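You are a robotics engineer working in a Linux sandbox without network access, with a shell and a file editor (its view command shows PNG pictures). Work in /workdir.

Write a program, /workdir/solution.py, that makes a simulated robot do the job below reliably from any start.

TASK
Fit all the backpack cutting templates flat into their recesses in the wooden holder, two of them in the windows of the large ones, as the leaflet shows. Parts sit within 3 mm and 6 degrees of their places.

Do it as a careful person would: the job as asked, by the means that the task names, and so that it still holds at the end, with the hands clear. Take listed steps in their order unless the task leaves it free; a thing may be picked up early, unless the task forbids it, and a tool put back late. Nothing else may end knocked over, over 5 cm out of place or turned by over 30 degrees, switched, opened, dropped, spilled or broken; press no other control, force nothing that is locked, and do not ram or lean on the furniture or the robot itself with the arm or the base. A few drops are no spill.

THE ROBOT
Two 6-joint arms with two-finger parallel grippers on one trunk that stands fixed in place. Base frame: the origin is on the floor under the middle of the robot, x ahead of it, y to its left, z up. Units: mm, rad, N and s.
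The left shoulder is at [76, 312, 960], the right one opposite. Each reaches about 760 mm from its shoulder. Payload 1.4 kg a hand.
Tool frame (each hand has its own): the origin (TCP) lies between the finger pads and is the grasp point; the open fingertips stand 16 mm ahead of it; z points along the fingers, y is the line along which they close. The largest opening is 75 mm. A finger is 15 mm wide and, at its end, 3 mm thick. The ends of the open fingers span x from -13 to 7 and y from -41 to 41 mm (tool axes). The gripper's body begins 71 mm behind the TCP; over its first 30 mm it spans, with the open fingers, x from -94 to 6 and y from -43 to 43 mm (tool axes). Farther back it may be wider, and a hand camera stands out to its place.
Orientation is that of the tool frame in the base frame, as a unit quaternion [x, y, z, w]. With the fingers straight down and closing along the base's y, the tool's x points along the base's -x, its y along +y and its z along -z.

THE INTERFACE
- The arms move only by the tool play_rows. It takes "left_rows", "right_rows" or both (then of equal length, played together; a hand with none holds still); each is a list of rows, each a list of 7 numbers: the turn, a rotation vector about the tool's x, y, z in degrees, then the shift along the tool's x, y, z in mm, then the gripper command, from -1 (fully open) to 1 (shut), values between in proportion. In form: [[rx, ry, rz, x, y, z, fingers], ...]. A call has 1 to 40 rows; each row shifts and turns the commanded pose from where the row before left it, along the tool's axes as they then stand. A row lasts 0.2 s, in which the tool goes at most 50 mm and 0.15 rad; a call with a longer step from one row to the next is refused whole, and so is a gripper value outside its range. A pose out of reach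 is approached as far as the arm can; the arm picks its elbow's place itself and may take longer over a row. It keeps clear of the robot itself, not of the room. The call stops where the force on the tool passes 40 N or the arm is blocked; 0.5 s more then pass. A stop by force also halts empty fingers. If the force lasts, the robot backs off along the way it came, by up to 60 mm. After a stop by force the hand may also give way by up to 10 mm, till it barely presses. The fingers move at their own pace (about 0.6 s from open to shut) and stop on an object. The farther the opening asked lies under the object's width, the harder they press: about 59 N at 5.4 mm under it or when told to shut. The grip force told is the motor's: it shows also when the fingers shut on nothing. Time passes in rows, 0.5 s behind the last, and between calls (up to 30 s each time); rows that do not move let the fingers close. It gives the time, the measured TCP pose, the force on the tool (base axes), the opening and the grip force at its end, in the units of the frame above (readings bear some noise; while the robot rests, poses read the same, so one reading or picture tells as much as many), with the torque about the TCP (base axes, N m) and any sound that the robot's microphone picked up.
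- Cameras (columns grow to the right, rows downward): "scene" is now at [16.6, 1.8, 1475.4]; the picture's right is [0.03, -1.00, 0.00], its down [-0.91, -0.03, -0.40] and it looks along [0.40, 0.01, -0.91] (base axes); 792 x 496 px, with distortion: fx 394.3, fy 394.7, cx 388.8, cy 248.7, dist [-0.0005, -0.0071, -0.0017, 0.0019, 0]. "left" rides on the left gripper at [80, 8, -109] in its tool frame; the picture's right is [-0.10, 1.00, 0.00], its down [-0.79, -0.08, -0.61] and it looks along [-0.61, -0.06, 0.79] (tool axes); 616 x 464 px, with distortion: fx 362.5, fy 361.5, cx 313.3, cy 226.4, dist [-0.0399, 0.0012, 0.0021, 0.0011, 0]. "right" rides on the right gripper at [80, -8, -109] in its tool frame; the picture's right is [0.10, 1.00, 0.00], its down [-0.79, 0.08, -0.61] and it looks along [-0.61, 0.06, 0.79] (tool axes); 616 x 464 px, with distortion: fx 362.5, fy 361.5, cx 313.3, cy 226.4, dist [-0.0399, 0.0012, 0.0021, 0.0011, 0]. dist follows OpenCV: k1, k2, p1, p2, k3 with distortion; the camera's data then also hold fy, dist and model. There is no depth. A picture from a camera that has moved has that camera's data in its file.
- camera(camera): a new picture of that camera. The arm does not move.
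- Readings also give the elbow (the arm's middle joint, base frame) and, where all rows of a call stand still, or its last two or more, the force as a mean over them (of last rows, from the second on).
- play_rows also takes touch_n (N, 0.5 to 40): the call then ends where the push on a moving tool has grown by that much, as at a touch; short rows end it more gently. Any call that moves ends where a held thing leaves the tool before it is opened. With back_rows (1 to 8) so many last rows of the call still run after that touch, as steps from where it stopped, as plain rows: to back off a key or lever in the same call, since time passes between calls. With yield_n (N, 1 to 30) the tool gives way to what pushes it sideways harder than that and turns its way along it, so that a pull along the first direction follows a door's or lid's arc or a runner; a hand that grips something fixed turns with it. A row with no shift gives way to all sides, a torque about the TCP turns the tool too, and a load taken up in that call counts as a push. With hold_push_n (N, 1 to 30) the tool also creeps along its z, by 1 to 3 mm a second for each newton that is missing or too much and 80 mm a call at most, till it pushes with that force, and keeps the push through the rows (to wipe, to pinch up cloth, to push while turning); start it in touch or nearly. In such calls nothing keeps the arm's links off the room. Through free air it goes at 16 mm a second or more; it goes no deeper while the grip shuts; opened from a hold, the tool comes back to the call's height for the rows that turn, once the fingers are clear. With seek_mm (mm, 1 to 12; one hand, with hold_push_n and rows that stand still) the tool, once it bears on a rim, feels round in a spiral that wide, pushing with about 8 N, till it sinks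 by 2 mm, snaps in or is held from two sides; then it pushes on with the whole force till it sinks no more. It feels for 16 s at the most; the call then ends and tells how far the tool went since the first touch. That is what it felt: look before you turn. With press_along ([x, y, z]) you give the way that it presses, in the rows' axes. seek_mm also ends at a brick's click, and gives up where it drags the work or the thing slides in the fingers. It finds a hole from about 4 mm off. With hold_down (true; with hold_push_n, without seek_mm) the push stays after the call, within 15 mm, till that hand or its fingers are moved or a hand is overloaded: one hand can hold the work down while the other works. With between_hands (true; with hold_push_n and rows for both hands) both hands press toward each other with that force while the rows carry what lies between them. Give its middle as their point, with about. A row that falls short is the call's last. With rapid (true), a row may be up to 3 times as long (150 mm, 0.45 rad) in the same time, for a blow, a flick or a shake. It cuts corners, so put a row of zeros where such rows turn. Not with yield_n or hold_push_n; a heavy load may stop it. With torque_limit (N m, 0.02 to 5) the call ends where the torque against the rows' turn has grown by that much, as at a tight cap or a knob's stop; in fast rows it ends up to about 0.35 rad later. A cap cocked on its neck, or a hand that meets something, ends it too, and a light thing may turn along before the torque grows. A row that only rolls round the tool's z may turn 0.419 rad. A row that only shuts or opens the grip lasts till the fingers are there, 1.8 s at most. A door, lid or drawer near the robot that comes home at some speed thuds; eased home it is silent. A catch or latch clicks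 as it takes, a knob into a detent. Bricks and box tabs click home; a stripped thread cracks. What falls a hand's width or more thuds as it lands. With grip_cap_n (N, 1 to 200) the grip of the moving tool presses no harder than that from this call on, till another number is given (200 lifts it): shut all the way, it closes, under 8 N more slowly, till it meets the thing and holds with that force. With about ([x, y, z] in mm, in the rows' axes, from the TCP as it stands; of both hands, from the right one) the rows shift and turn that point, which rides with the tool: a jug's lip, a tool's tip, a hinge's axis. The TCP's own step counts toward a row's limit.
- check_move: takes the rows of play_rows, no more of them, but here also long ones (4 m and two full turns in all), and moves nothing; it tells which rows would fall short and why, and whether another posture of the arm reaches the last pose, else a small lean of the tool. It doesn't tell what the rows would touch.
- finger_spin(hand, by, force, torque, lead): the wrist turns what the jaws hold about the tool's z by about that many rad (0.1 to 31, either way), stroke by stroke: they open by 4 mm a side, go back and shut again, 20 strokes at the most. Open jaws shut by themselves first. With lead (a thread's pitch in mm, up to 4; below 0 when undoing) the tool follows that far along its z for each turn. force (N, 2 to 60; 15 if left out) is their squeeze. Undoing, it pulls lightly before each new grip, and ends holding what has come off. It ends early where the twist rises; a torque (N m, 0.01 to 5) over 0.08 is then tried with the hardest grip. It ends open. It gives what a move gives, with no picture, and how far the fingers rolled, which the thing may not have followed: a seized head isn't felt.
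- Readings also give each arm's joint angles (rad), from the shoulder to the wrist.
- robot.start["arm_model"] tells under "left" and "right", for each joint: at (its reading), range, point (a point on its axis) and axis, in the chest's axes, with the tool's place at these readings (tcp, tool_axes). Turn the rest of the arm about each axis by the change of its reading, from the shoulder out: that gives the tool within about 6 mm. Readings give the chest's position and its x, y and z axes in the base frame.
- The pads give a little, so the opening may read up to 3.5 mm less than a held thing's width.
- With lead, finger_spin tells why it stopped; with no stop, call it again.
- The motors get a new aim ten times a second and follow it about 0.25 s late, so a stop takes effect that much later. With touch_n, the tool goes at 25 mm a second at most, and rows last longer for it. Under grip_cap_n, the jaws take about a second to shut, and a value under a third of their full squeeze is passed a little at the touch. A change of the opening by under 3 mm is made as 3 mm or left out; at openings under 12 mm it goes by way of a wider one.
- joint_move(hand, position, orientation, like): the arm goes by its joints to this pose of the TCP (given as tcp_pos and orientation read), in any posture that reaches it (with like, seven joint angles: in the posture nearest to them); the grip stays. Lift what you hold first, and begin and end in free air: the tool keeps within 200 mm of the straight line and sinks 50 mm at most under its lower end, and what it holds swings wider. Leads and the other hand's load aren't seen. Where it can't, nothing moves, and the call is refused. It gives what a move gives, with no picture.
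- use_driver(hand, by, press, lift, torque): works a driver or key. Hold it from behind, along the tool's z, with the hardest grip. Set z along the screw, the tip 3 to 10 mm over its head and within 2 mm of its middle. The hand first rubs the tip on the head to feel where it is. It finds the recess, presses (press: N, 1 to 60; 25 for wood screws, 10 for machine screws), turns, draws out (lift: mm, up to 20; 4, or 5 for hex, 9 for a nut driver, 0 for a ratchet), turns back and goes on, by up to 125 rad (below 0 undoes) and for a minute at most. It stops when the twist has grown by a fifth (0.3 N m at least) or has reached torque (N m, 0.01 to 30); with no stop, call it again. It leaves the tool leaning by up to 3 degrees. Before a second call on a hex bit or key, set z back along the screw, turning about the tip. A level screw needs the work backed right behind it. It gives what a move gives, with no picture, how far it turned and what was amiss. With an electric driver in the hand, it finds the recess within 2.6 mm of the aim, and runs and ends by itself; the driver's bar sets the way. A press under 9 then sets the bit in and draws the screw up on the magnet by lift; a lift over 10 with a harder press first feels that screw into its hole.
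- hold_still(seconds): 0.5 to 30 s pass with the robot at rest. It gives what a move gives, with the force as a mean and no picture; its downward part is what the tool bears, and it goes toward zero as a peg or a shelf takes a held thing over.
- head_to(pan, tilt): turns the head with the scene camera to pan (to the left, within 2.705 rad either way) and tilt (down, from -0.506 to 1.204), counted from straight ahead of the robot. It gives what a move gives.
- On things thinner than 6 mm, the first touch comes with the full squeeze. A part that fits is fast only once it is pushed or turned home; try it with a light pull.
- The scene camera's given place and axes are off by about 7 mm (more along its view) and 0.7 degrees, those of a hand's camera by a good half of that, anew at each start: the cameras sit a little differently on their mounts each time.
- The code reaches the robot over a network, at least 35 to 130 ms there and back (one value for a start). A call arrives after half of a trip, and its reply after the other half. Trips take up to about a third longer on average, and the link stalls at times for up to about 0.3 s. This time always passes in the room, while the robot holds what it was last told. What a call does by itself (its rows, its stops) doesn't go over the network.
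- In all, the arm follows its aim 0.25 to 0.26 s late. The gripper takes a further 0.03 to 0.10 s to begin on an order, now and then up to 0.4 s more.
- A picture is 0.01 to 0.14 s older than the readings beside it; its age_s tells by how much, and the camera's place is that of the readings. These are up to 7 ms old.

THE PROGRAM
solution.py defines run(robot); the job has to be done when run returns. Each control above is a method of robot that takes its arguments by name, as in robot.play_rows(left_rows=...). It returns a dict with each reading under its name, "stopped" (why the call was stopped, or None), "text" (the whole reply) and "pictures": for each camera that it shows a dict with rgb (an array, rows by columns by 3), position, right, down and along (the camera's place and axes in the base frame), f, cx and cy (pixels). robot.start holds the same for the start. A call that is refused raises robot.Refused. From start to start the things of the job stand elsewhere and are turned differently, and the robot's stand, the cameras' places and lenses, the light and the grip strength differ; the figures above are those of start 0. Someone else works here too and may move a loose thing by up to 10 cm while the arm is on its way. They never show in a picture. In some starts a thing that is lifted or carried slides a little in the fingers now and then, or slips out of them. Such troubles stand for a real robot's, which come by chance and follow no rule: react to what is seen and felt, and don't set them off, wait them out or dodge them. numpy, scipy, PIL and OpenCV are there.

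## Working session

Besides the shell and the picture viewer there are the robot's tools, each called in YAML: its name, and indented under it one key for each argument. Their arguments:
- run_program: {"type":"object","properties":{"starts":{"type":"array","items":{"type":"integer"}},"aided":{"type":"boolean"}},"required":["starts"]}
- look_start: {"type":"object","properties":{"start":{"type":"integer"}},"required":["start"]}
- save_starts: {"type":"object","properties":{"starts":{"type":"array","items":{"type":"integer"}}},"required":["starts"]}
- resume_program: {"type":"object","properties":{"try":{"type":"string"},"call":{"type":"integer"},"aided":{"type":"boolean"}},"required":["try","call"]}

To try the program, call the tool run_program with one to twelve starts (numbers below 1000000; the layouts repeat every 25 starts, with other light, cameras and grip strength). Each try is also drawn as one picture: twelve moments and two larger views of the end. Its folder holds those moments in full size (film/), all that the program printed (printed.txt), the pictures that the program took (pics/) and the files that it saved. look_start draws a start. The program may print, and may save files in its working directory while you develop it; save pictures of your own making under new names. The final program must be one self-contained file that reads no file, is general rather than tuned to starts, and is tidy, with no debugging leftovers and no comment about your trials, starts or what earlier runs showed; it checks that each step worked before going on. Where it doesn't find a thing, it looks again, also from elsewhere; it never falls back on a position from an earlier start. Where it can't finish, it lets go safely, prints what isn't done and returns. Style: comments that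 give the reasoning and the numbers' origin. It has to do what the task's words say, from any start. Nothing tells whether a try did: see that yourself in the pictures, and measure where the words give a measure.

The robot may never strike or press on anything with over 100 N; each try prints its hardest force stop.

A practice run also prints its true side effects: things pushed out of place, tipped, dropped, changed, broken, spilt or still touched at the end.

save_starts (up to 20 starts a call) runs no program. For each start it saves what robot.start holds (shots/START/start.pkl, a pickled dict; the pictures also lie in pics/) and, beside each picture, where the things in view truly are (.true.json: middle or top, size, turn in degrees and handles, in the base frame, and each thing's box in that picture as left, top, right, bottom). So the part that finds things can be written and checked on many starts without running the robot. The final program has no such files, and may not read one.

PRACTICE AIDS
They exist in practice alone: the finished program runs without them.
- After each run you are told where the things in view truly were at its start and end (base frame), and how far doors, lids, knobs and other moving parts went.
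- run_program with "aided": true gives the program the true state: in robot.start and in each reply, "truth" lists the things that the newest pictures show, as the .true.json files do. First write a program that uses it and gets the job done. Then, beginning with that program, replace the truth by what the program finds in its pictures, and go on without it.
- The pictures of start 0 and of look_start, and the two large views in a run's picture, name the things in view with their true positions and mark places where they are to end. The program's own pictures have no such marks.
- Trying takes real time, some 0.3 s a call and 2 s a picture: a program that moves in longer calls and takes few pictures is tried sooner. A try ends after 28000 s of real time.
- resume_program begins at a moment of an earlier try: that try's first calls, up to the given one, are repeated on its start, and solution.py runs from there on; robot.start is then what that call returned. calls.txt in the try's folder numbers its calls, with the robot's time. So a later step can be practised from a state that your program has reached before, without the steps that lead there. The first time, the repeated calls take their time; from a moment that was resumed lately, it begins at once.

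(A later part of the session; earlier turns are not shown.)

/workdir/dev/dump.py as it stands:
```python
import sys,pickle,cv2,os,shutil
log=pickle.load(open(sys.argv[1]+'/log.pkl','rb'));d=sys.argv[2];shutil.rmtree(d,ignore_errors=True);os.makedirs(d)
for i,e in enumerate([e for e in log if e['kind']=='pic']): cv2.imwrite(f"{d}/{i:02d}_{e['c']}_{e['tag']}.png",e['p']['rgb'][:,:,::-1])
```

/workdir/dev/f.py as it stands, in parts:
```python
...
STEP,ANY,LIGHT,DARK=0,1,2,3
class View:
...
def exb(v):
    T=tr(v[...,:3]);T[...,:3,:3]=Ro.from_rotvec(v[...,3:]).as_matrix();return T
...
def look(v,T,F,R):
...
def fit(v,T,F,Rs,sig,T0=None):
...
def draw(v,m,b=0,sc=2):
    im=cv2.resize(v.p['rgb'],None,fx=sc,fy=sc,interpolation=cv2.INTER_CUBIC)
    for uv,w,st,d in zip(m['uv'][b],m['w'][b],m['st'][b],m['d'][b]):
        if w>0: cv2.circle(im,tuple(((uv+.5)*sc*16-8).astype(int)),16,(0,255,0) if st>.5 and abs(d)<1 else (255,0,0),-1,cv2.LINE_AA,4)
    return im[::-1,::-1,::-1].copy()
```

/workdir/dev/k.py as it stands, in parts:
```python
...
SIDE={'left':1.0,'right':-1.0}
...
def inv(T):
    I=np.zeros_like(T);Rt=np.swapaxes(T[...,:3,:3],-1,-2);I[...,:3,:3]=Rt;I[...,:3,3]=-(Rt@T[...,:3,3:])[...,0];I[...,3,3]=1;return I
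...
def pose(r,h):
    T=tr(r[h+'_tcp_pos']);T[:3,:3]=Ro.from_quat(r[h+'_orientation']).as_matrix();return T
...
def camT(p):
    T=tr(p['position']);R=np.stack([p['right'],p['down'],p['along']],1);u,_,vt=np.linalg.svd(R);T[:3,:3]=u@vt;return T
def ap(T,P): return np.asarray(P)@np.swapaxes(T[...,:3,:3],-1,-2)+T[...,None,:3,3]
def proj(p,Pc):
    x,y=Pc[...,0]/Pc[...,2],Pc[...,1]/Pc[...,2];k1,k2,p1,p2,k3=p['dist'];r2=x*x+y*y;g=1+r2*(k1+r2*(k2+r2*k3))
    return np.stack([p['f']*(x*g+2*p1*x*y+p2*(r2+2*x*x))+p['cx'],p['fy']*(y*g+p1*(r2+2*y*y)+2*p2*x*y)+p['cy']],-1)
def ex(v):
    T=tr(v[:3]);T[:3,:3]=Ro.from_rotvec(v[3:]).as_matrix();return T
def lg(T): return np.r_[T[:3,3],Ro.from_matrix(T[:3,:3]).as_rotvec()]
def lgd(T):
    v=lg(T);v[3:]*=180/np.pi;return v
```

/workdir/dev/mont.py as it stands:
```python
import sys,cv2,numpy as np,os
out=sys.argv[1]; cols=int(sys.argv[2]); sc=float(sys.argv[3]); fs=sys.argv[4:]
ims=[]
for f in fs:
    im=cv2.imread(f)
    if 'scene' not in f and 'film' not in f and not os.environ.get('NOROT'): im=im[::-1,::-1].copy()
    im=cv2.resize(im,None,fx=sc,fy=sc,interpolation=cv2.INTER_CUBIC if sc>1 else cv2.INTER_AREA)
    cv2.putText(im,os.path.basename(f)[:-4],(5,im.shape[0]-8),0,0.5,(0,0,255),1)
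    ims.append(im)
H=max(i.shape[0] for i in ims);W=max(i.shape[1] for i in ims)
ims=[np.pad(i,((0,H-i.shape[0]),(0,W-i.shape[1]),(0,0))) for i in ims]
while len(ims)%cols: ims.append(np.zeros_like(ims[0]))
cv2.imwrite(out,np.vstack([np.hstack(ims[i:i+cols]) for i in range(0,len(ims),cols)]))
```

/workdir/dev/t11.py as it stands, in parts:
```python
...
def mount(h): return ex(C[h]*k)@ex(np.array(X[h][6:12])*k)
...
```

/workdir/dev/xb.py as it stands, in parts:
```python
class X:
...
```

View /workdir/start0/pics/000_scene.png

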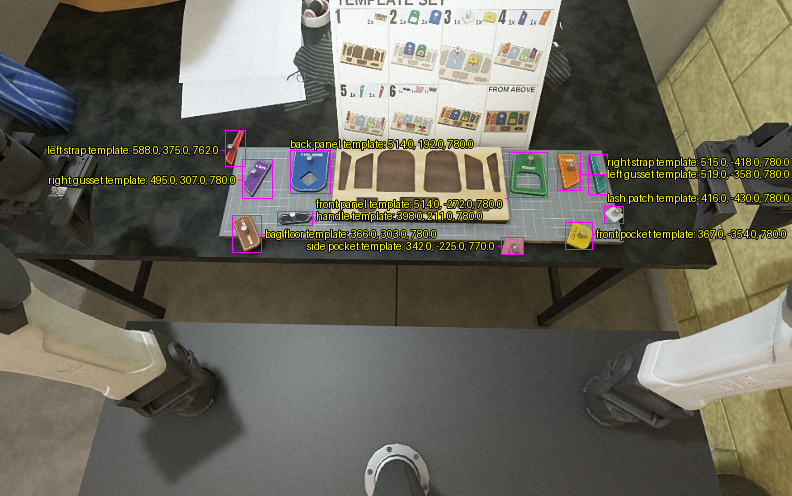

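```bash
cd /workdir; python3 dev/dump.py runs/005_start10 v/d5; ls v/d5; ls v; cat dev/t12.py; cat dev/t11.py; head -60 all_truth.txt
```

```text
00_left_g-1.png
01_left_g0.png
02_left_g0.68.png
03_left_g1.png
04_left_g-1.png
05_right_g-1.png
06_right_g0.png
07_right_g0.68.png
08_right_g1.png
09_right_g-1.png
10_right_part.png
11_right_part.png
12_right_part.png
13_right_part.png
14_right_part.png
15_right_part.png
16_right_part.png
17_right_part.png
18_right_part.png
19_right_part.png
20_right_part.png
21_right_part.png
22_left_part.png
23_left_part.png
24_left_part.png
25_left_part.png
26_left_part.png
27_left_part.png
28_left_part.png
29_left_part.png
30_left_part.png
31_left_part.png
32_right_holder.png
33_right_holder.png
34_right_holder.png
35_right_holder.png
36_right_holder.png
37_right_holder.png
38_right_holder.png
39_right_holder.png
40_right_holder.png
41_right_holder.png
42_right_holder.png
43_right_holder.png
44_right_step.png
45_right_step.png
46_right_step.png
47_right_step.png
48_right_step.png
49_right_step.png
50_right_step.png
51_left_holder.png
52_left_holder.png
53_left_holder.png
54_left_holder.png
55_left_holder.png
56_left_holder.png
57_left_holder.png
a.png
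b.png
c.png
d.png
d5
e2
e3
grid.pkl
holder.pkl
m0.png
m1.png
parts.pkl
from f import *
import io,contextlib
with contextlib.redirect_stdout(io.StringIO()): from t11 import mount
pics=[e for e in pickle.load(open('runs/005_start10/log.pkl','rb')) if e['kind']=='pic']
out=[]
for i in (43,51,8,3):
    e=pics[i];h=e['c'];A=np.eye(4);A[:3,:3]=np.array([[0,1,0],[0,0,-1],[-1,0,0]]).T;T=inv(mount(h))@tr(6.8,0,0)@A
    x0,x1,z0,z1,res=-75,75,-90,25,.16
    im,_=rect(e['p'],T,0,x0,x1,-z1,-z0,res);im=(255*(im/255.)**.55).astype('u1')
    for x in range(-70,x1,10):
        for z in range(z0,z1,10): cv2.circle(im,(int((x-x0)/res),int((z-z0)/res)),3 if x%50==0 and z%50==0 else 1,(255,0,0) if x or z else (0,255,0),-1)
    out.append(im[:,:,::-1]);print(e['r'][h+'_width'])
cv2.imwrite('v/a.png',np.vstack([np.hstack(out[:2]),np.hstack(out[2:])]))
from f import *
k=np.array([1,1,1,.01745,.01745,.01745])
X={'left':[-0.09,0.23,0.63,-5.45,0.02,0.2,-1.79,1.63,3.41,-0.09,0.07,0.1,-21.12,0.18,-0.93,0.05,-0.88,0.02],'right':[0.63,0.8,-0.45,-1.51,2.29,4.22,2.85,2.16,-0.19,-0.11,0.03,-0.,-8.51,-1.11,1.36,-0.02,-0.45,0.16]}
C={'left':[80.19,7.69,-108.44,-28.39,-31.39,91.84],'right':[80.12,-8.1,-109.29,-30.51,-27.72,81.18]}
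def toolT(r,h):
    x=np.array(X[h]);B=tr(60,300*SIDE[h],960);return B@ex(x[12:]*k)@inv(B)@fk(h,joints(r,h)+np.radians(x[:6]))
def mount(h): return ex(C[h]*k)@ex(np.array(X[h][6:12])*k)
log=[e for e in pickle.load(open('runs/008_start10/log.pkl','rb')) if e['kind']=='pic']
out=[]
for i,y,x0,x1,z0,z1,res in [(10,38,-110,30,-100,30,.2),(11,38,-110,30,-100,30,.2),(11,0,-110,130,-200,30,.4)]:
    e=log[i];T=inv(toolT(e['r'],'left')@mount('left'))@toolT(e['r'],'right')@tr(0,y,0)@rot(0,-np.pi/2)
    im,_=rect(e['p'],T,0,x0,x1,-z1,-z0,res);im=(255*(im/255.)**.6).astype('u1')
    for x in range(-100,x1,10):
        for z in range(z0,z1,10): cv2.circle(im,(int((x-x0)/res),int((z-z0)/res)),3 if x%50==0 and z%50==0 else 1,(255,0,0) if x or z else (0,255,0),-1)
    out.append(np.pad(im[:650,:,::-1],((0,650-min(650,len(im))),(0,0),(0,0))))
cv2.imwrite('v/a.png',np.hstack(out))
for h in SIDE: print(mount(h))
== 0 [250.9, 478.9, 985.0] [276.3, -449.4, 985.6] [0.03, 1.154]
   back panel t 514 192 780 | 90 0  
   front panel  514 -272 780 | -96 0  
   left gusset  519 -358 780 | 90 0  
   right gusset 495 307 780 | 70 0  
   left strap t 588 375 762 | 83 0  
   right strap  515 -418 780 | 90 0  
   bag floor te 366 303 780 | 28 0  
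   side pocket  342 -225 770 | 90 44  
   handle templ 398 211 780 | 96 0  
   front pocket 367 -354 780 | 155 0  
   lash patch t 416 -430 780 | 170 0  
== 1 [336.7, 335.3, 987.0] [269.3, -40.3, 987.3] [0.087, 1.094]
   back panel t 464 292 780 | 90 0  
   front panel  464 -172 780 | -96 0  
   left gusset  469 -258 780 | 90 0  
   right gusset 467 378 780 | -85 0  
   left strap t 353 490 762 | 67 0  
   right strap  476 -347 778 | -164 21  
   bag floor te 350 395 780 | 90 0  
   side pocket  283 -67 769 | -172 27  
   handle templ 356 305 780 | -10 0  
   front pocket 350 -240 780 | 180 0  
   lash patch t 377 -314 780 | -25 0  
   template hol 432 60 777 | -90 0  [352.0, 176.0, 18.0]
   grey project 418 60 759 | -90 0  [800.0, 220.0, 18.0]
   leaflet      631 25 883 | -90 0  [420.0, 193.0, 265.0]
   {'name': 'narrow cloth offcut', 'centre': [715.0, 321.0, 751.0], 'corners': [[784.0, 355.0, 762.0], [645.0, 375.0, 751.0], [675.0, 293.0, 750.0], [782.0, 301.0, 750.0]], 'top_z': 762.0, 'own_corners': [[645.0, 375.0, 751.0], [699.0, 272.0, 752.0], [782.0, 301.0, 750.0], [784.0, 355.0, 762.0]], 'lies_open': 1.0}
== 2 [216.1, 513.1, 986.4] [298.5, -405.9, 984.9] [0.075, 0.984]
   back panel t 564 292 780 | 90 0  
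   front panel  564 -172 780 | -96 0  
   left gusset  569 -258 780 | 90 0  
   right gusset 588 380 780 | 98 0  
   left strap t 632 487 757 | 171 90  
   right strap  526 -355 775 | 33 21  
   bag floor te 416 405 780 | 161 0  
   side pocket  450 -165 780 | 0 0  
   handle templ 456 305 780 | -10 0  
   front pocket 450 -240 780 | 180 0  
   lash patch t 452 -312 780 | -60 0  
== 3 [279.6, 437.2, 985.1] [331.9, -212.1, 987.0] [-0.297, 0.902]
   back panel t 564 92 780 | 90 0  
   front panel  564 -372 780 | -96 0  
   left gusset  569 -458 780 | 90 0  
   right gusset 567 178 780 | -85 0  
   left strap t 623 292 762 | 39 0  
   right strap  522 -537 780 | -24 0  
   bag floor te 450 195 780 | 90 0  
   side pocket  390 -378 769 | -90 37  
   handle templ 437 115 780 | 31 0  
   front pocket 463 -441 780 | 101 0  
   lash patch t 440 -525 780 | 64 0  
   template hol 532 -140 777 | -90 0  [352.0, 176.0, 18.0]
   grey project 518 -140 759 | -90 0  [800.0, 220.0, 18.0]
   leaflet      731 -175 883 | -90 0  [420.0, 193.0, 265.0]
== 4 [268.6, 458.6, 984.7] [257.4, -467.2, 986.3] [-0.058, 1.016]
   back panel t 564 142 780 | 90 0  
   front panel  564 -322 780 | -96 0  
   left gusset  569 -408 780 | 90 0  
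   right gusset 637 243 777 | 49 23  
```

```bash
cd /workdir; python3 dev/mont.py v/a.png 3 1 v/d5/0[0-3]*.png v/d5/12*.png v/d5/20*.png; cat all_truth.txt | awk '/==/ {printf "\n%s ", $2} /\|/ { if ($NF+0>0 && $0 !~ /\[/) printf "%s; ", $0}' | sed 's/  */ /g'
```

```text
0 side pocket 342 -225 770 | 90 44 ; 
1 right strap 476 -347 778 | -164 21 ; side pocket 283 -67 769 | -172 27 ; 
2 left strap t 632 487 757 | 171 90 ; right strap 526 -355 775 | 33 21 ; 
3 side pocket 390 -378 769 | -90 37 ; 
4 right gusset 637 243 777 | 49 23 ; right strap 557 -502 776 | 29 22 ; side pocket 390 -198 769 | -90 39 ; lash patch t 432 -519 760 | -159 113 ; 
5 right strap 551 -470 756 | -58 101 ; 
6 right strap 537 -549 777 | 165 22 ; lash patch t 426 -576 760 | 175 113 ; 
7 right strap 478 -501 777 | -147 21 ; 
8 handle templ 339 92 759 | -91 106 ; 
9 left strap t 487 349 771 | 161 13 ; side pocket 446 -199 773 | -61 45 ; handle templ 435 149 765 | 109 56 ; lash patch t 442 -478 767 | -57 51 ; 
10 lash patch t 324 -526 760 | 19 113 ; 
11 lash patch t 363 -527 760 | -112 113 ; 
12 side pocket 399 -263 776 | 137 45 ; lash patch t 480 -507 760 | 155 113 ; 
13 right strap 518 -450 777 | -153 21 ; side pocket 384 -276 769 | -171 28 ; lash patch t 411 -472 760 | -175 113 ; 
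14 left strap t 488 368 777 | 154 23 ; 
15 
16 left strap t 550 422 776 | 167 19 ; 
17 
18 lash patch t 382 -341 760 | -73 113 ; 
19 left strap t 409 496 762 | -126 117 ; lash patch t 416 -366 760 | -168 113 ; 
20 side pocket 347 -186 773 | -50 49 ; handle templ 330 234 759 | -95 106 ; 
21 left strap t 491 492 773 | -170 13 ; 
22 left strap t 332 313 756 | -82 101 ; lash patch t 372 -553 770 | 179 53 ; 
23 lash patch t 340 -343 767 | -26 45 ; 
24 lash patch t 394 -425 760 | 173 113 ; 
```

View /workdir/v/a.png

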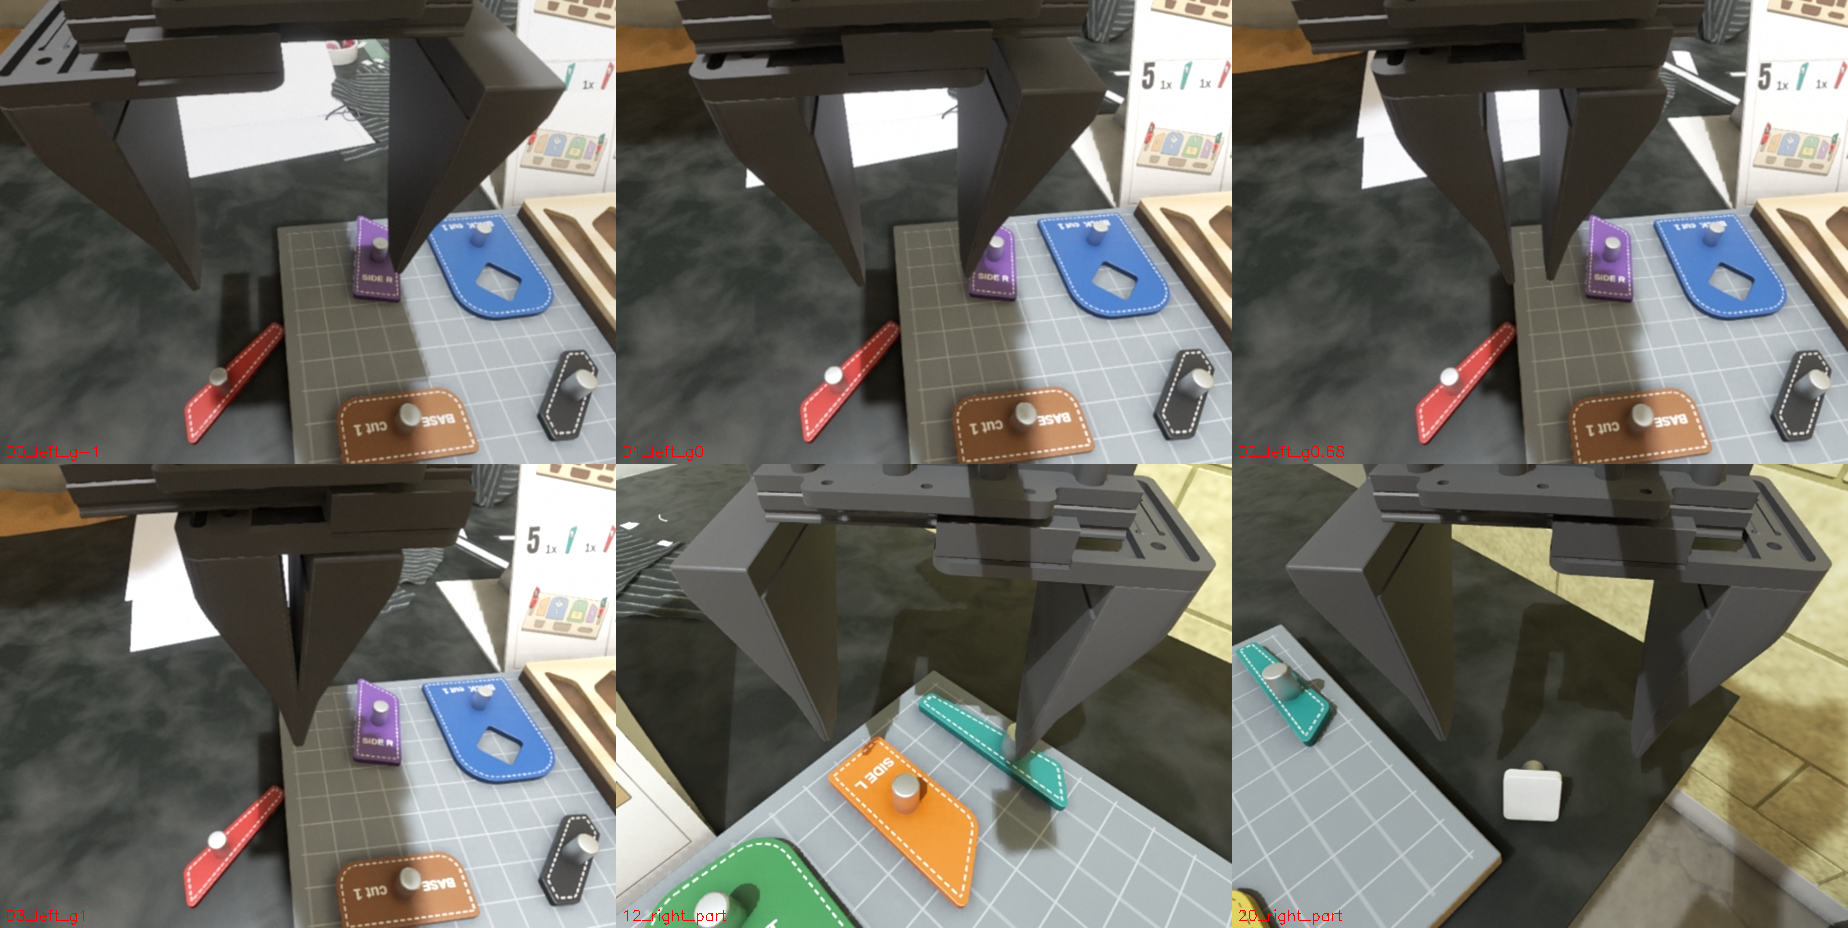

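```bash
cd /workdir; cat > dev/t13.py <<'E'
import cv2,numpy as np,sys
f=sys.argv[1];im=cv2.imread(f)[::-1,::-1]
x0,y0,x1,y1=map(int,sys.argv[2:6]);sc=int(sys.argv[6])
im=(255*(im/255.)**.5).astype('u1')
im=cv2.resize(im[y0:y1,x0:x1],None,fx=sc,fy=sc,interpolation=cv2.INTER_CUBIC)
for x in range(x0-x0%20+20,x1,20):
    cv2.putText(im,str(x),((x-x0)*sc-10,10),0,.35,(0,0,255),1)
    for y in range(y0-y0%20+20,y1,20): cv2.circle(im,(int((x-x0+.5)*sc),int((y-y0+.5)*sc)),1,(0,0,255),-1)
for y in range(y0-y0%20+20,y1,20): cv2.putText(im,str(y),(0,(y-y0)*sc+4),0,.35,(0,0,255),1)
cv2.imwrite(sys.argv[7],im)
E
python3 dev/t13.py v/d5/43_right_holder.png 0 0 616 330 3 v/a.png; python3 dev/t13.py v/d5/51_left_holder.png 0 0 616 330 3 v/b.png
```

```text
(no output)
```

View /workdir/v/a.png

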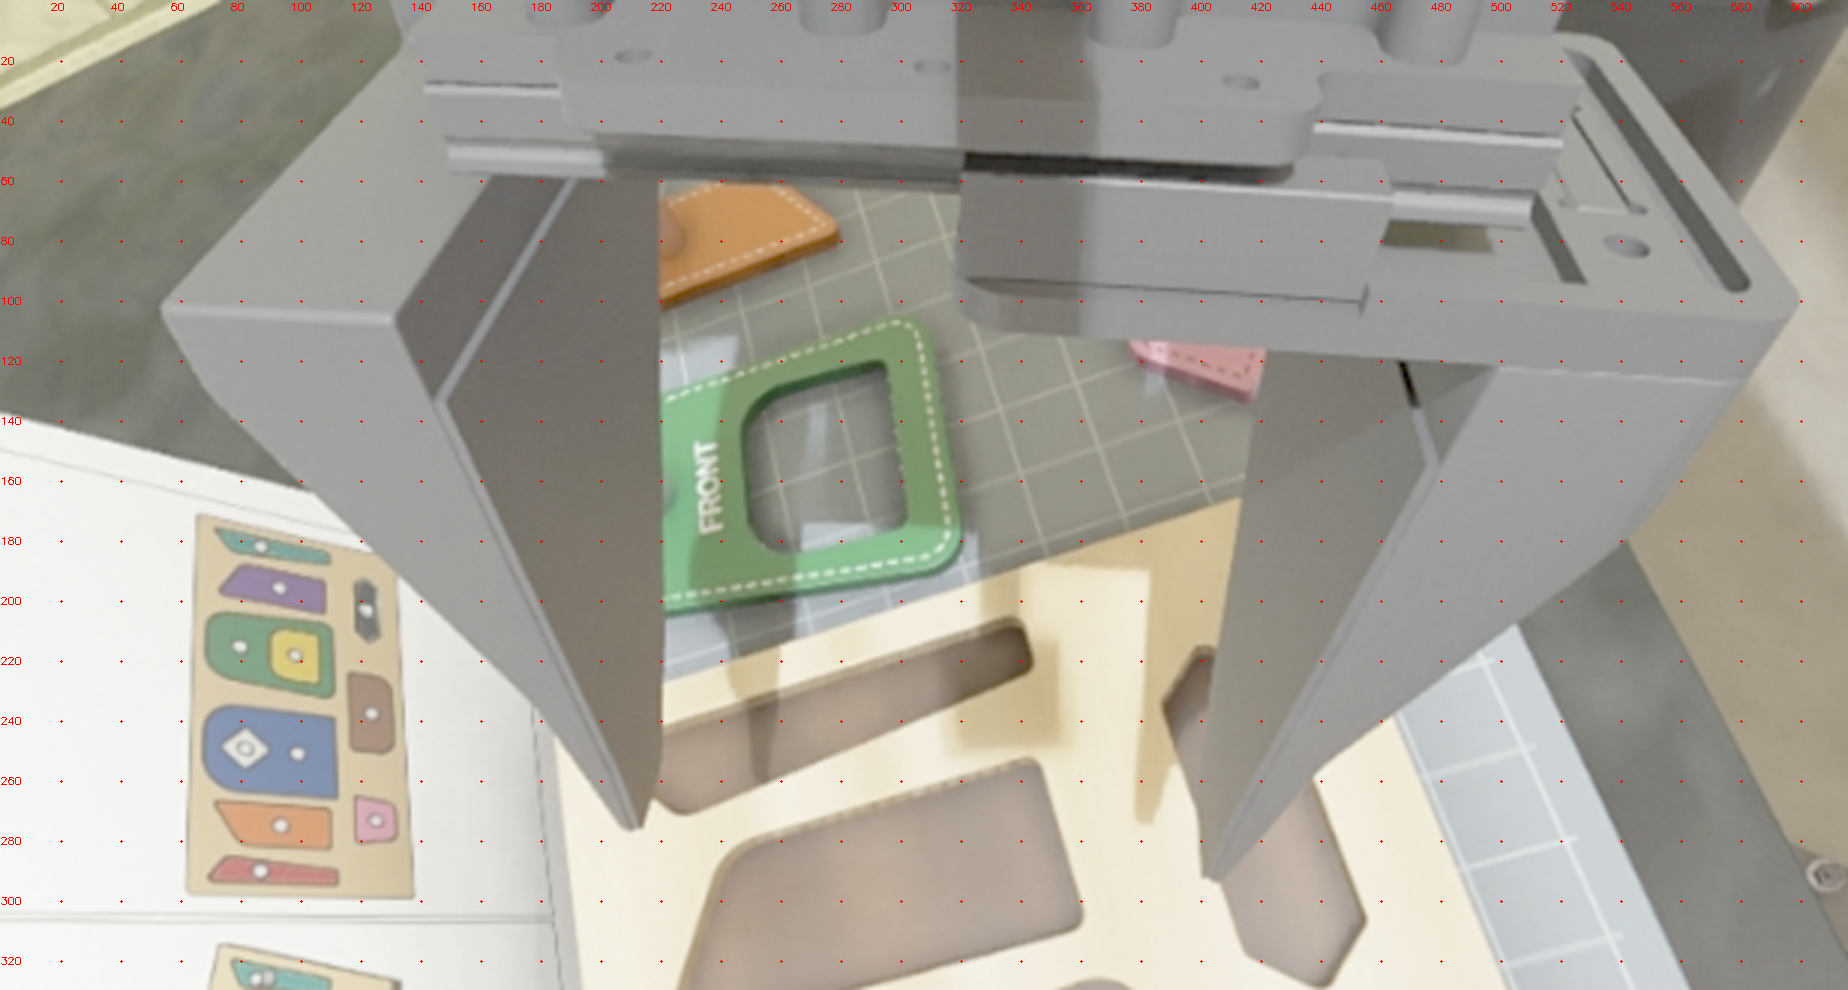

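View /workdir/v/b.png

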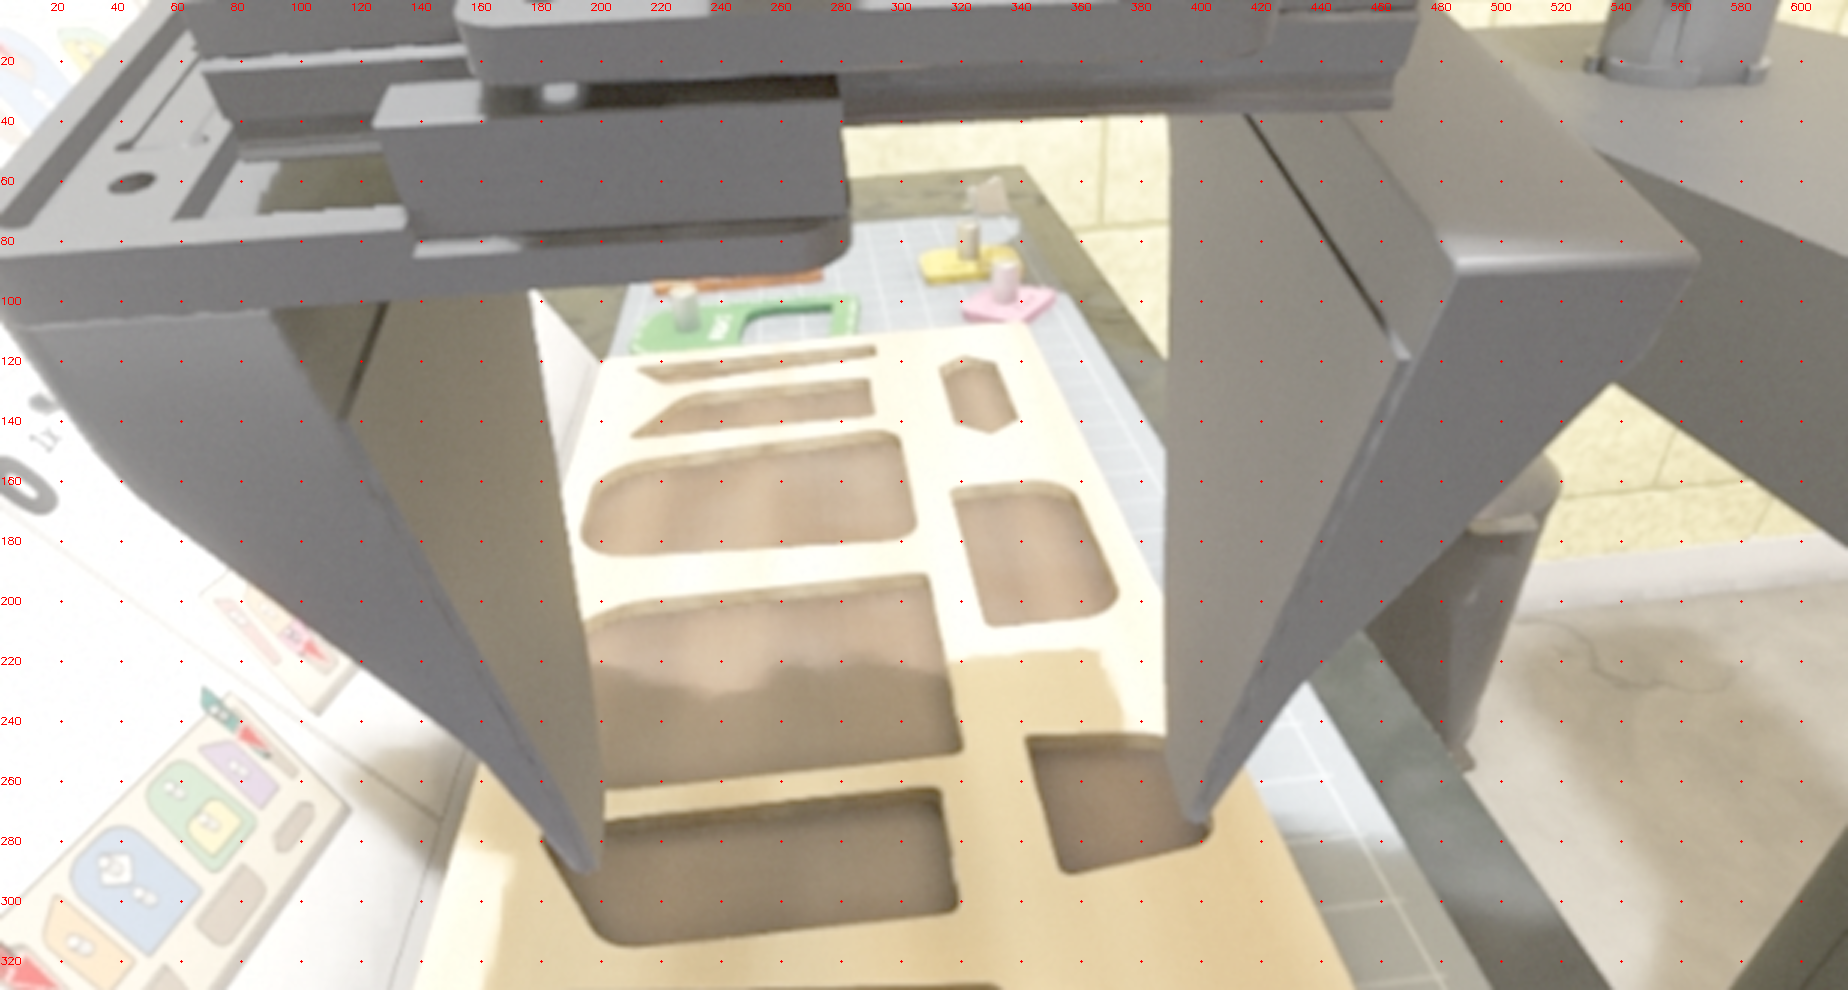

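```bash
cd /workdir; cat > dev/t14.py <<'E'
from f import *
from scipy.optimize import least_squares
K=np.array([1,1,1,.01745,.01745,.01745])
items=[];M0={}
for s in range(25):
    st=pickle.load(open(f'shots/{s}/start.pkl','rb'))
    for h in SIDE:
        p=st['pictures'][h];M0[s,h]=inv(pose(st,h))@camT(p);items.append(dict(key=(s,h),v=View(p),w=st[h+'_width']))
        if s<4: print(s,h,lgd(M0[s,h]),p['f'],p['cx'],p['cy'],p['rgb'].shape)
for h in SIDE: print(np.std([lgd(M0[s,h]) for s in range(25)],0),np.mean([lgd(M0[s,h]) for s in range(25)],0))
pics=[e for e in pickle.load(open('runs/005_start10/log.pkl','rb')) if e['kind']=='pic']
import io,contextlib
with contextlib.redirect_stdout(io.StringIO()): from t11 import mount
p=pics[43]['p'];T=mount('right')
def back(u,v,ax,val):
    u,v=615-u,463-v
    xy=cv2.undistortPoints(np.array([[[u,v]]],float),np.array([[p['f'],0,p['cx']],[0,p['fy'],p['cy']],[0,0,1]]),np.array(p['dist']))[0,0]
    d=T[:3,:3]@np.r_[xy,1];return T[:3,3]+d*(val-T[ax,3])/d[ax]
for u,v in [(53,103),(68,128),(100,163),(176,235),(206,275),(214,275),(132,104),(580,128),(562,160),(540,182),(437,260),(407,293),(400,291),(598,98),(320,105)]: print(u,v,back(u,v,0,6.8))
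for u,v in [(214,275),(220,250),(221,180),(219,62)]: print(u,v,back(u,v,1,37.5))
for u,v in [(400,291),(400,270),(413,165),(422,117)]: print(u,v,back(u,v,1,-37.5))
E
python3 dev/t14.py
```

```text
0 left [  80.16    8.32 -108.78  -28.34  -31.33   91.8 ] 362.5 313.3 226.4 (464, 616, 3)
0 right [  80.3    -7.59 -109.05  -30.54  -27.67   81.07] 362.5 313.3 226.4 (464, 616, 3)
1 left [  80.36    7.67 -108.29  -28.55  -31.51   91.8 ] 362.5 313.3 226.4 (464, 616, 3)
1 right [  79.95   -7.81 -109.31  -30.61  -27.74   81.22] 362.5 313.3 226.4 (464, 616, 3)
2 left [  80.02    7.74 -108.31  -28.46  -31.48   91.72] 362.5 313.3 226.4 (464, 616, 3)
2 right [  79.98   -7.87 -108.97  -30.54  -27.83   80.99] 362.5 313.3 226.4 (464, 616, 3)
3 left [  80.31    7.62 -108.5   -28.5   -31.47   91.79] 362.5 313.3 226.4 (464, 616, 3)
3 right [  79.6    -8.08 -109.41  -30.67  -27.72   81.14] 362.5 313.3 226.4 (464, 616, 3)
[0.3  0.22 0.27 0.08 0.06 0.07] [  80.2     7.89 -108.41  -28.42  -31.37   91.78]
[0.46 0.25 0.24 0.08 0.07 0.07] [  80.18   -7.92 -109.15  -30.54  -27.73   81.07]
53 103 [  6.8   62.35 -62.71]
68 128 [  6.8   62.23 -55.51]
100 163 [  6.8   58.68 -44.06]
176 235 [  6.8   45.34 -12.93]
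206 275 [ 6.8  40.17 12.33]
214 275 [ 6.8  36.81 11.78]
132 104 [  6.8   41.91 -63.37]
580 128 [  6.8  -59.75 -64.1 ]
562 160 [  6.8  -60.7  -55.08]
540 182 [  6.8  -59.15 -47.69]
437 260 [  6.8  -43.83 -10.25]
407 293 [  6.8  -39.18  13.27]
400 291 [  6.8  -36.23  12.17]
598 98 [  6.8  -59.25 -71.39]
320 105 [  6.8   -2.19 -65.56]
214 275 [ 5.61 37.5  13.81]
220 250 [-5.88 37.5  12.43]
221 180 [-24.61  37.5   -9.9 ]
219 62 [-48.33  37.5  -46.34]
400 291 [  3.87 -37.5   17.17]
400 270 [ -4.55 -37.5   14.61]
413 165 [-31.97 -37.5  -17.77]
422 117 [-39.07 -37.5  -34.37]
```

```bash
cd /workdir; cat > dev/t15.py <<'E'
from f import *
from scipy.optimize import least_squares
from scipy.sparse import lil_matrix
K=np.array([1,1,1,.01745,.01745,.01745])
NOM={'left':ex(np.array([80.2,7.89,-108.41,-28.42,-31.37,91.78])*K),'right':ex(np.array([80.18,-7.92,-109.15,-30.54,-27.73,81.07])*K)}
items=[]
for s in range(25):
    st=pickle.load(open(f'shots/{s}/start.pkl','rb'))
    for h in SIDE: items.append(dict(key=(s,h),v=View(st['pictures'][h]),w=st[h+'_width'],h=h))
for run,sel in (('005_start10',list(range(10))+[11,22,32,36,39,41,43,51,53,55,57]),):
    pics=[e for e in pickle.load(open(f'runs/{run}/log.pkl','rb')) if e['kind']=='pic']
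    for i in sel:
        e=pics[i];h=e['c']
        if e['r'][h+'_width']>5: items.append(dict(key=(10,h),v=View(e['p']),w=e['r'][h+'_width'],h=h))
V=np.array([[6.8,24.5,-59],[6.8,24.5,-53],[6.8,21.5,-43],[6.8,7.3,-10],[6.8,2.5,15.5],[6.8,0,15.5],[-4.5,0,15.5],[-20,0,0],[-40,0,-20],[-50,0,-29.5]],float)
NS=[4,8,24,14,2,5,10,14,6]
def pts(V,w):
    P=[];D=[]
    for s in(1,-1):
        W=(V+[0,w/2,0])*[1,s,1]
        for i,n in enumerate(NS):
            t=(np.arange(n)+1)/(n+1);P.append(W[i]+t[:,None]*(W[i+1]-W[i]));d=W[i+1]-W[i];D.append(np.tile(d/np.linalg.norm(d),(n,1)))
    return np.vstack(P),np.vstack(D)
seg=np.tile(np.repeat(np.arange(len(NS)),NS),2)
def mk(V,w):
    P,D=pts(V,w);wt=np.ones(len(P))
    if w<60: wt[seg>=6]=0
    if w<30: wt[seg>=5]=0
    return lambda c:(P,D,np.full(len(P),ANY),wt)
keys=sorted({i['key'] for i in items});X={k:None for k in keys}
rng=np.random.default_rng(0)
def init(V):
  for k in keys:
    c=[i for i in items if i['key']==k];it=c[-1];T0=inv(NOM[k[1]])
    S=T0@exb(np.c_[rng.normal(0,2.5,(40,3)),np.zeros((40,3))])
    T,sc,m=fit(it['v'],S,mk(V,it['w']),[8,6,4,3,2],np.array([3,3,3,.005,.005,.005]),np.tile(T0,(40,1,1)))
    X[k]=lg(inv(NOM[k[1]])@inv(T[sc.argmax()]))/K;S_[k]=sc.max()
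S_={}
for rnd in range(4):
    if rnd in(0,2): init(V);print(np.round(list(S_.values()),2))
    good=[k for k in keys if S_[k]>.3]
    U=[i for i in items if i['key'] in good]
    for i in U:
        m=look(i['v'],inv(NOM[i['h']]@ex(X[i['key']]*K))[None],mk(V,i['w']),4 if rnd<2 else 2);i['q']=m['uv'][0]+m['n'][0]*m['d'][0][:,None];i['n']=m['n'][0];i['wt']=(m['w']*m['st'])[0]
    x0=np.r_[V.ravel(),np.concatenate([X[k] for k in good])];n=V.size;V0=V.copy()
    def res(x):
        V=x[:n].reshape(-1,3);o=[]
        for i in U:
            j=n+6*good.index(i['key']);T=inv(NOM[i['h']]@ex(x[j:j+6]*K))
            r=((proj(i['v'].p,ap(T,pts(V,i['w'])[0]))-i['q'])*i['n']).sum(1)/.4;o.append(np.sign(r)*np.sqrt(np.log1p(r*r))*i['wt']*.6)
        return np.concatenate(o+[(V-V0).ravel()/2,(x[n:].reshape(-1,6)/[2.3,2.3,2.3,.25,.25,.25]).ravel()])
    s=least_squares(res,x0,max_nfev=8);V=s.x[:n].reshape(-1,3)
    for j,k in enumerate(good): X[k]=s.x[n+6*j:][:6]
    A=np.array([X[k] for k in good]);print(V.round(2).tolist(),A.mean(0),A.std(0),len(good))
print(X[10,'left'],X[10,'right'])
pickle.dump((V,X,S_),open('v/finger.pkl','wb'))
ims=[]
for i in [items[0],items[5],items[-1],items[-5],items[51],items[52]]:
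    ims.append(draw(i['v'],look(i['v'],inv(NOM[i['h']]@ex(X[i['key']]*K))[None],mk(V,i['w']),2),sc=1.5)[:500])
cv2.imwrite('v/a.png',np.vstack([np.hstack(ims[i:i+2]) for i in(0,2,4)]))
E
time python3 dev/t15.py
```

```text
[0.44 0.56 0.55 0.58 0.51 0.45 0.58 0.61 0.56 0.28 0.59 0.62 0.49 0.52 0.53 0.61 0.58 0.52 0.52 0.45 0.59 0.61 0.57 0.61 0.61 0.58 0.57 0.61 0.59 0.62 0.34 0.58 0.59
 0.57 0.52 0.61 0.59 0.56 0.6  0.55 0.58 0.58 0.54 0.57 0.6  0.48 0.61 0.59 0.59 0.41]
[[8.12, 23.89, -60.12], [10.17, 21.87, -55.42], [6.84, 21.63, -44.31], [6.78, 7.44, -10.42], [6.77, 2.61, 16.66], [6.36, 0.15, 16.64], [-4.2, 0.0, 16.12], [-18.6, 0.09, -0.69], [-37.71, 1.43, -20.98], [-51.78, -0.38, -27.62]] [ 0.07  0.08  0.14 -0.    0.08  0.04] [2.08 2.2  3.95 0.19 0.17 0.2 ] 49
[[8.6, 23.55, -60.46], [11.25, 20.93, -56.08], [7.07, 22.05, -45.7], [6.88, 7.45, -10.38], [6.95, 2.56, 16.92], [6.17, 0.17, 16.63], [-3.91, 0.04, 16.27], [-16.92, -0.02, 1.02], [-38.92, 1.42, -23.5], [-52.19, -0.24, -26.78]] [ 0.02 -0.01  0.06 -0.    0.1   0.04] [2.09 2.21 4.09 0.19 0.18 0.19] 49
[0.79 0.72 0.71 0.84 0.73 0.42 0.79 0.85 0.77 0.35 0.83 0.76 0.74 0.76 0.73 0.8  0.8  0.74 0.75 0.63 0.81 0.79 0.81 0.75 0.78 0.78 0.77 0.75 0.78 0.78 0.42 0.8  0.8
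 0.77 0.73 0.81 0.82 0.77 0.8  0.4  0.82 0.74 0.75 0.7  0.78 0.73 0.84 0.76 0.83 0.75]
[[8.67, 23.57, -60.38], [11.89, 20.41, -56.58], [7.22, 22.12, -46.18], [6.98, 7.45, -10.52], [7.06, 2.54, 16.81], [6.32, 0.09, 16.3], [-3.83, 0.1, 16.35], [-16.46, -0.04, 1.38], [-40.33, 1.55, -25.22], [-52.42, -0.52, -25.94]] [ 0.17 -0.05  0.03 -0.    0.1   0.04] [2.13 2.32 4.01 0.18 0.16 0.19] 50
[[8.62, 23.63, -60.29], [12.09, 20.22, -56.74], [7.24, 22.16, -46.33], [6.99, 7.45, -10.53], [7.1, 2.53, 16.77], [6.37, 0.07, 16.19], [-3.81, 0.1, 16.33], [-16.38, -0.03, 1.5], [-41.49, 1.62, -26.52], [-52.55, -0.34, -24.75]] [ 0.15 -0.04 -0.02 -0.    0.1   0.04] [2.12 2.3  4.01 0.19 0.16 0.19] 50
[-2.41 -0.84  5.2   0.01  0.21 -0.04] [ 1.82  1.07  0.34  0.15  0.19 -0.02]
real	4m22.489s
user	4m29.898s
sys	0m1.578s
```

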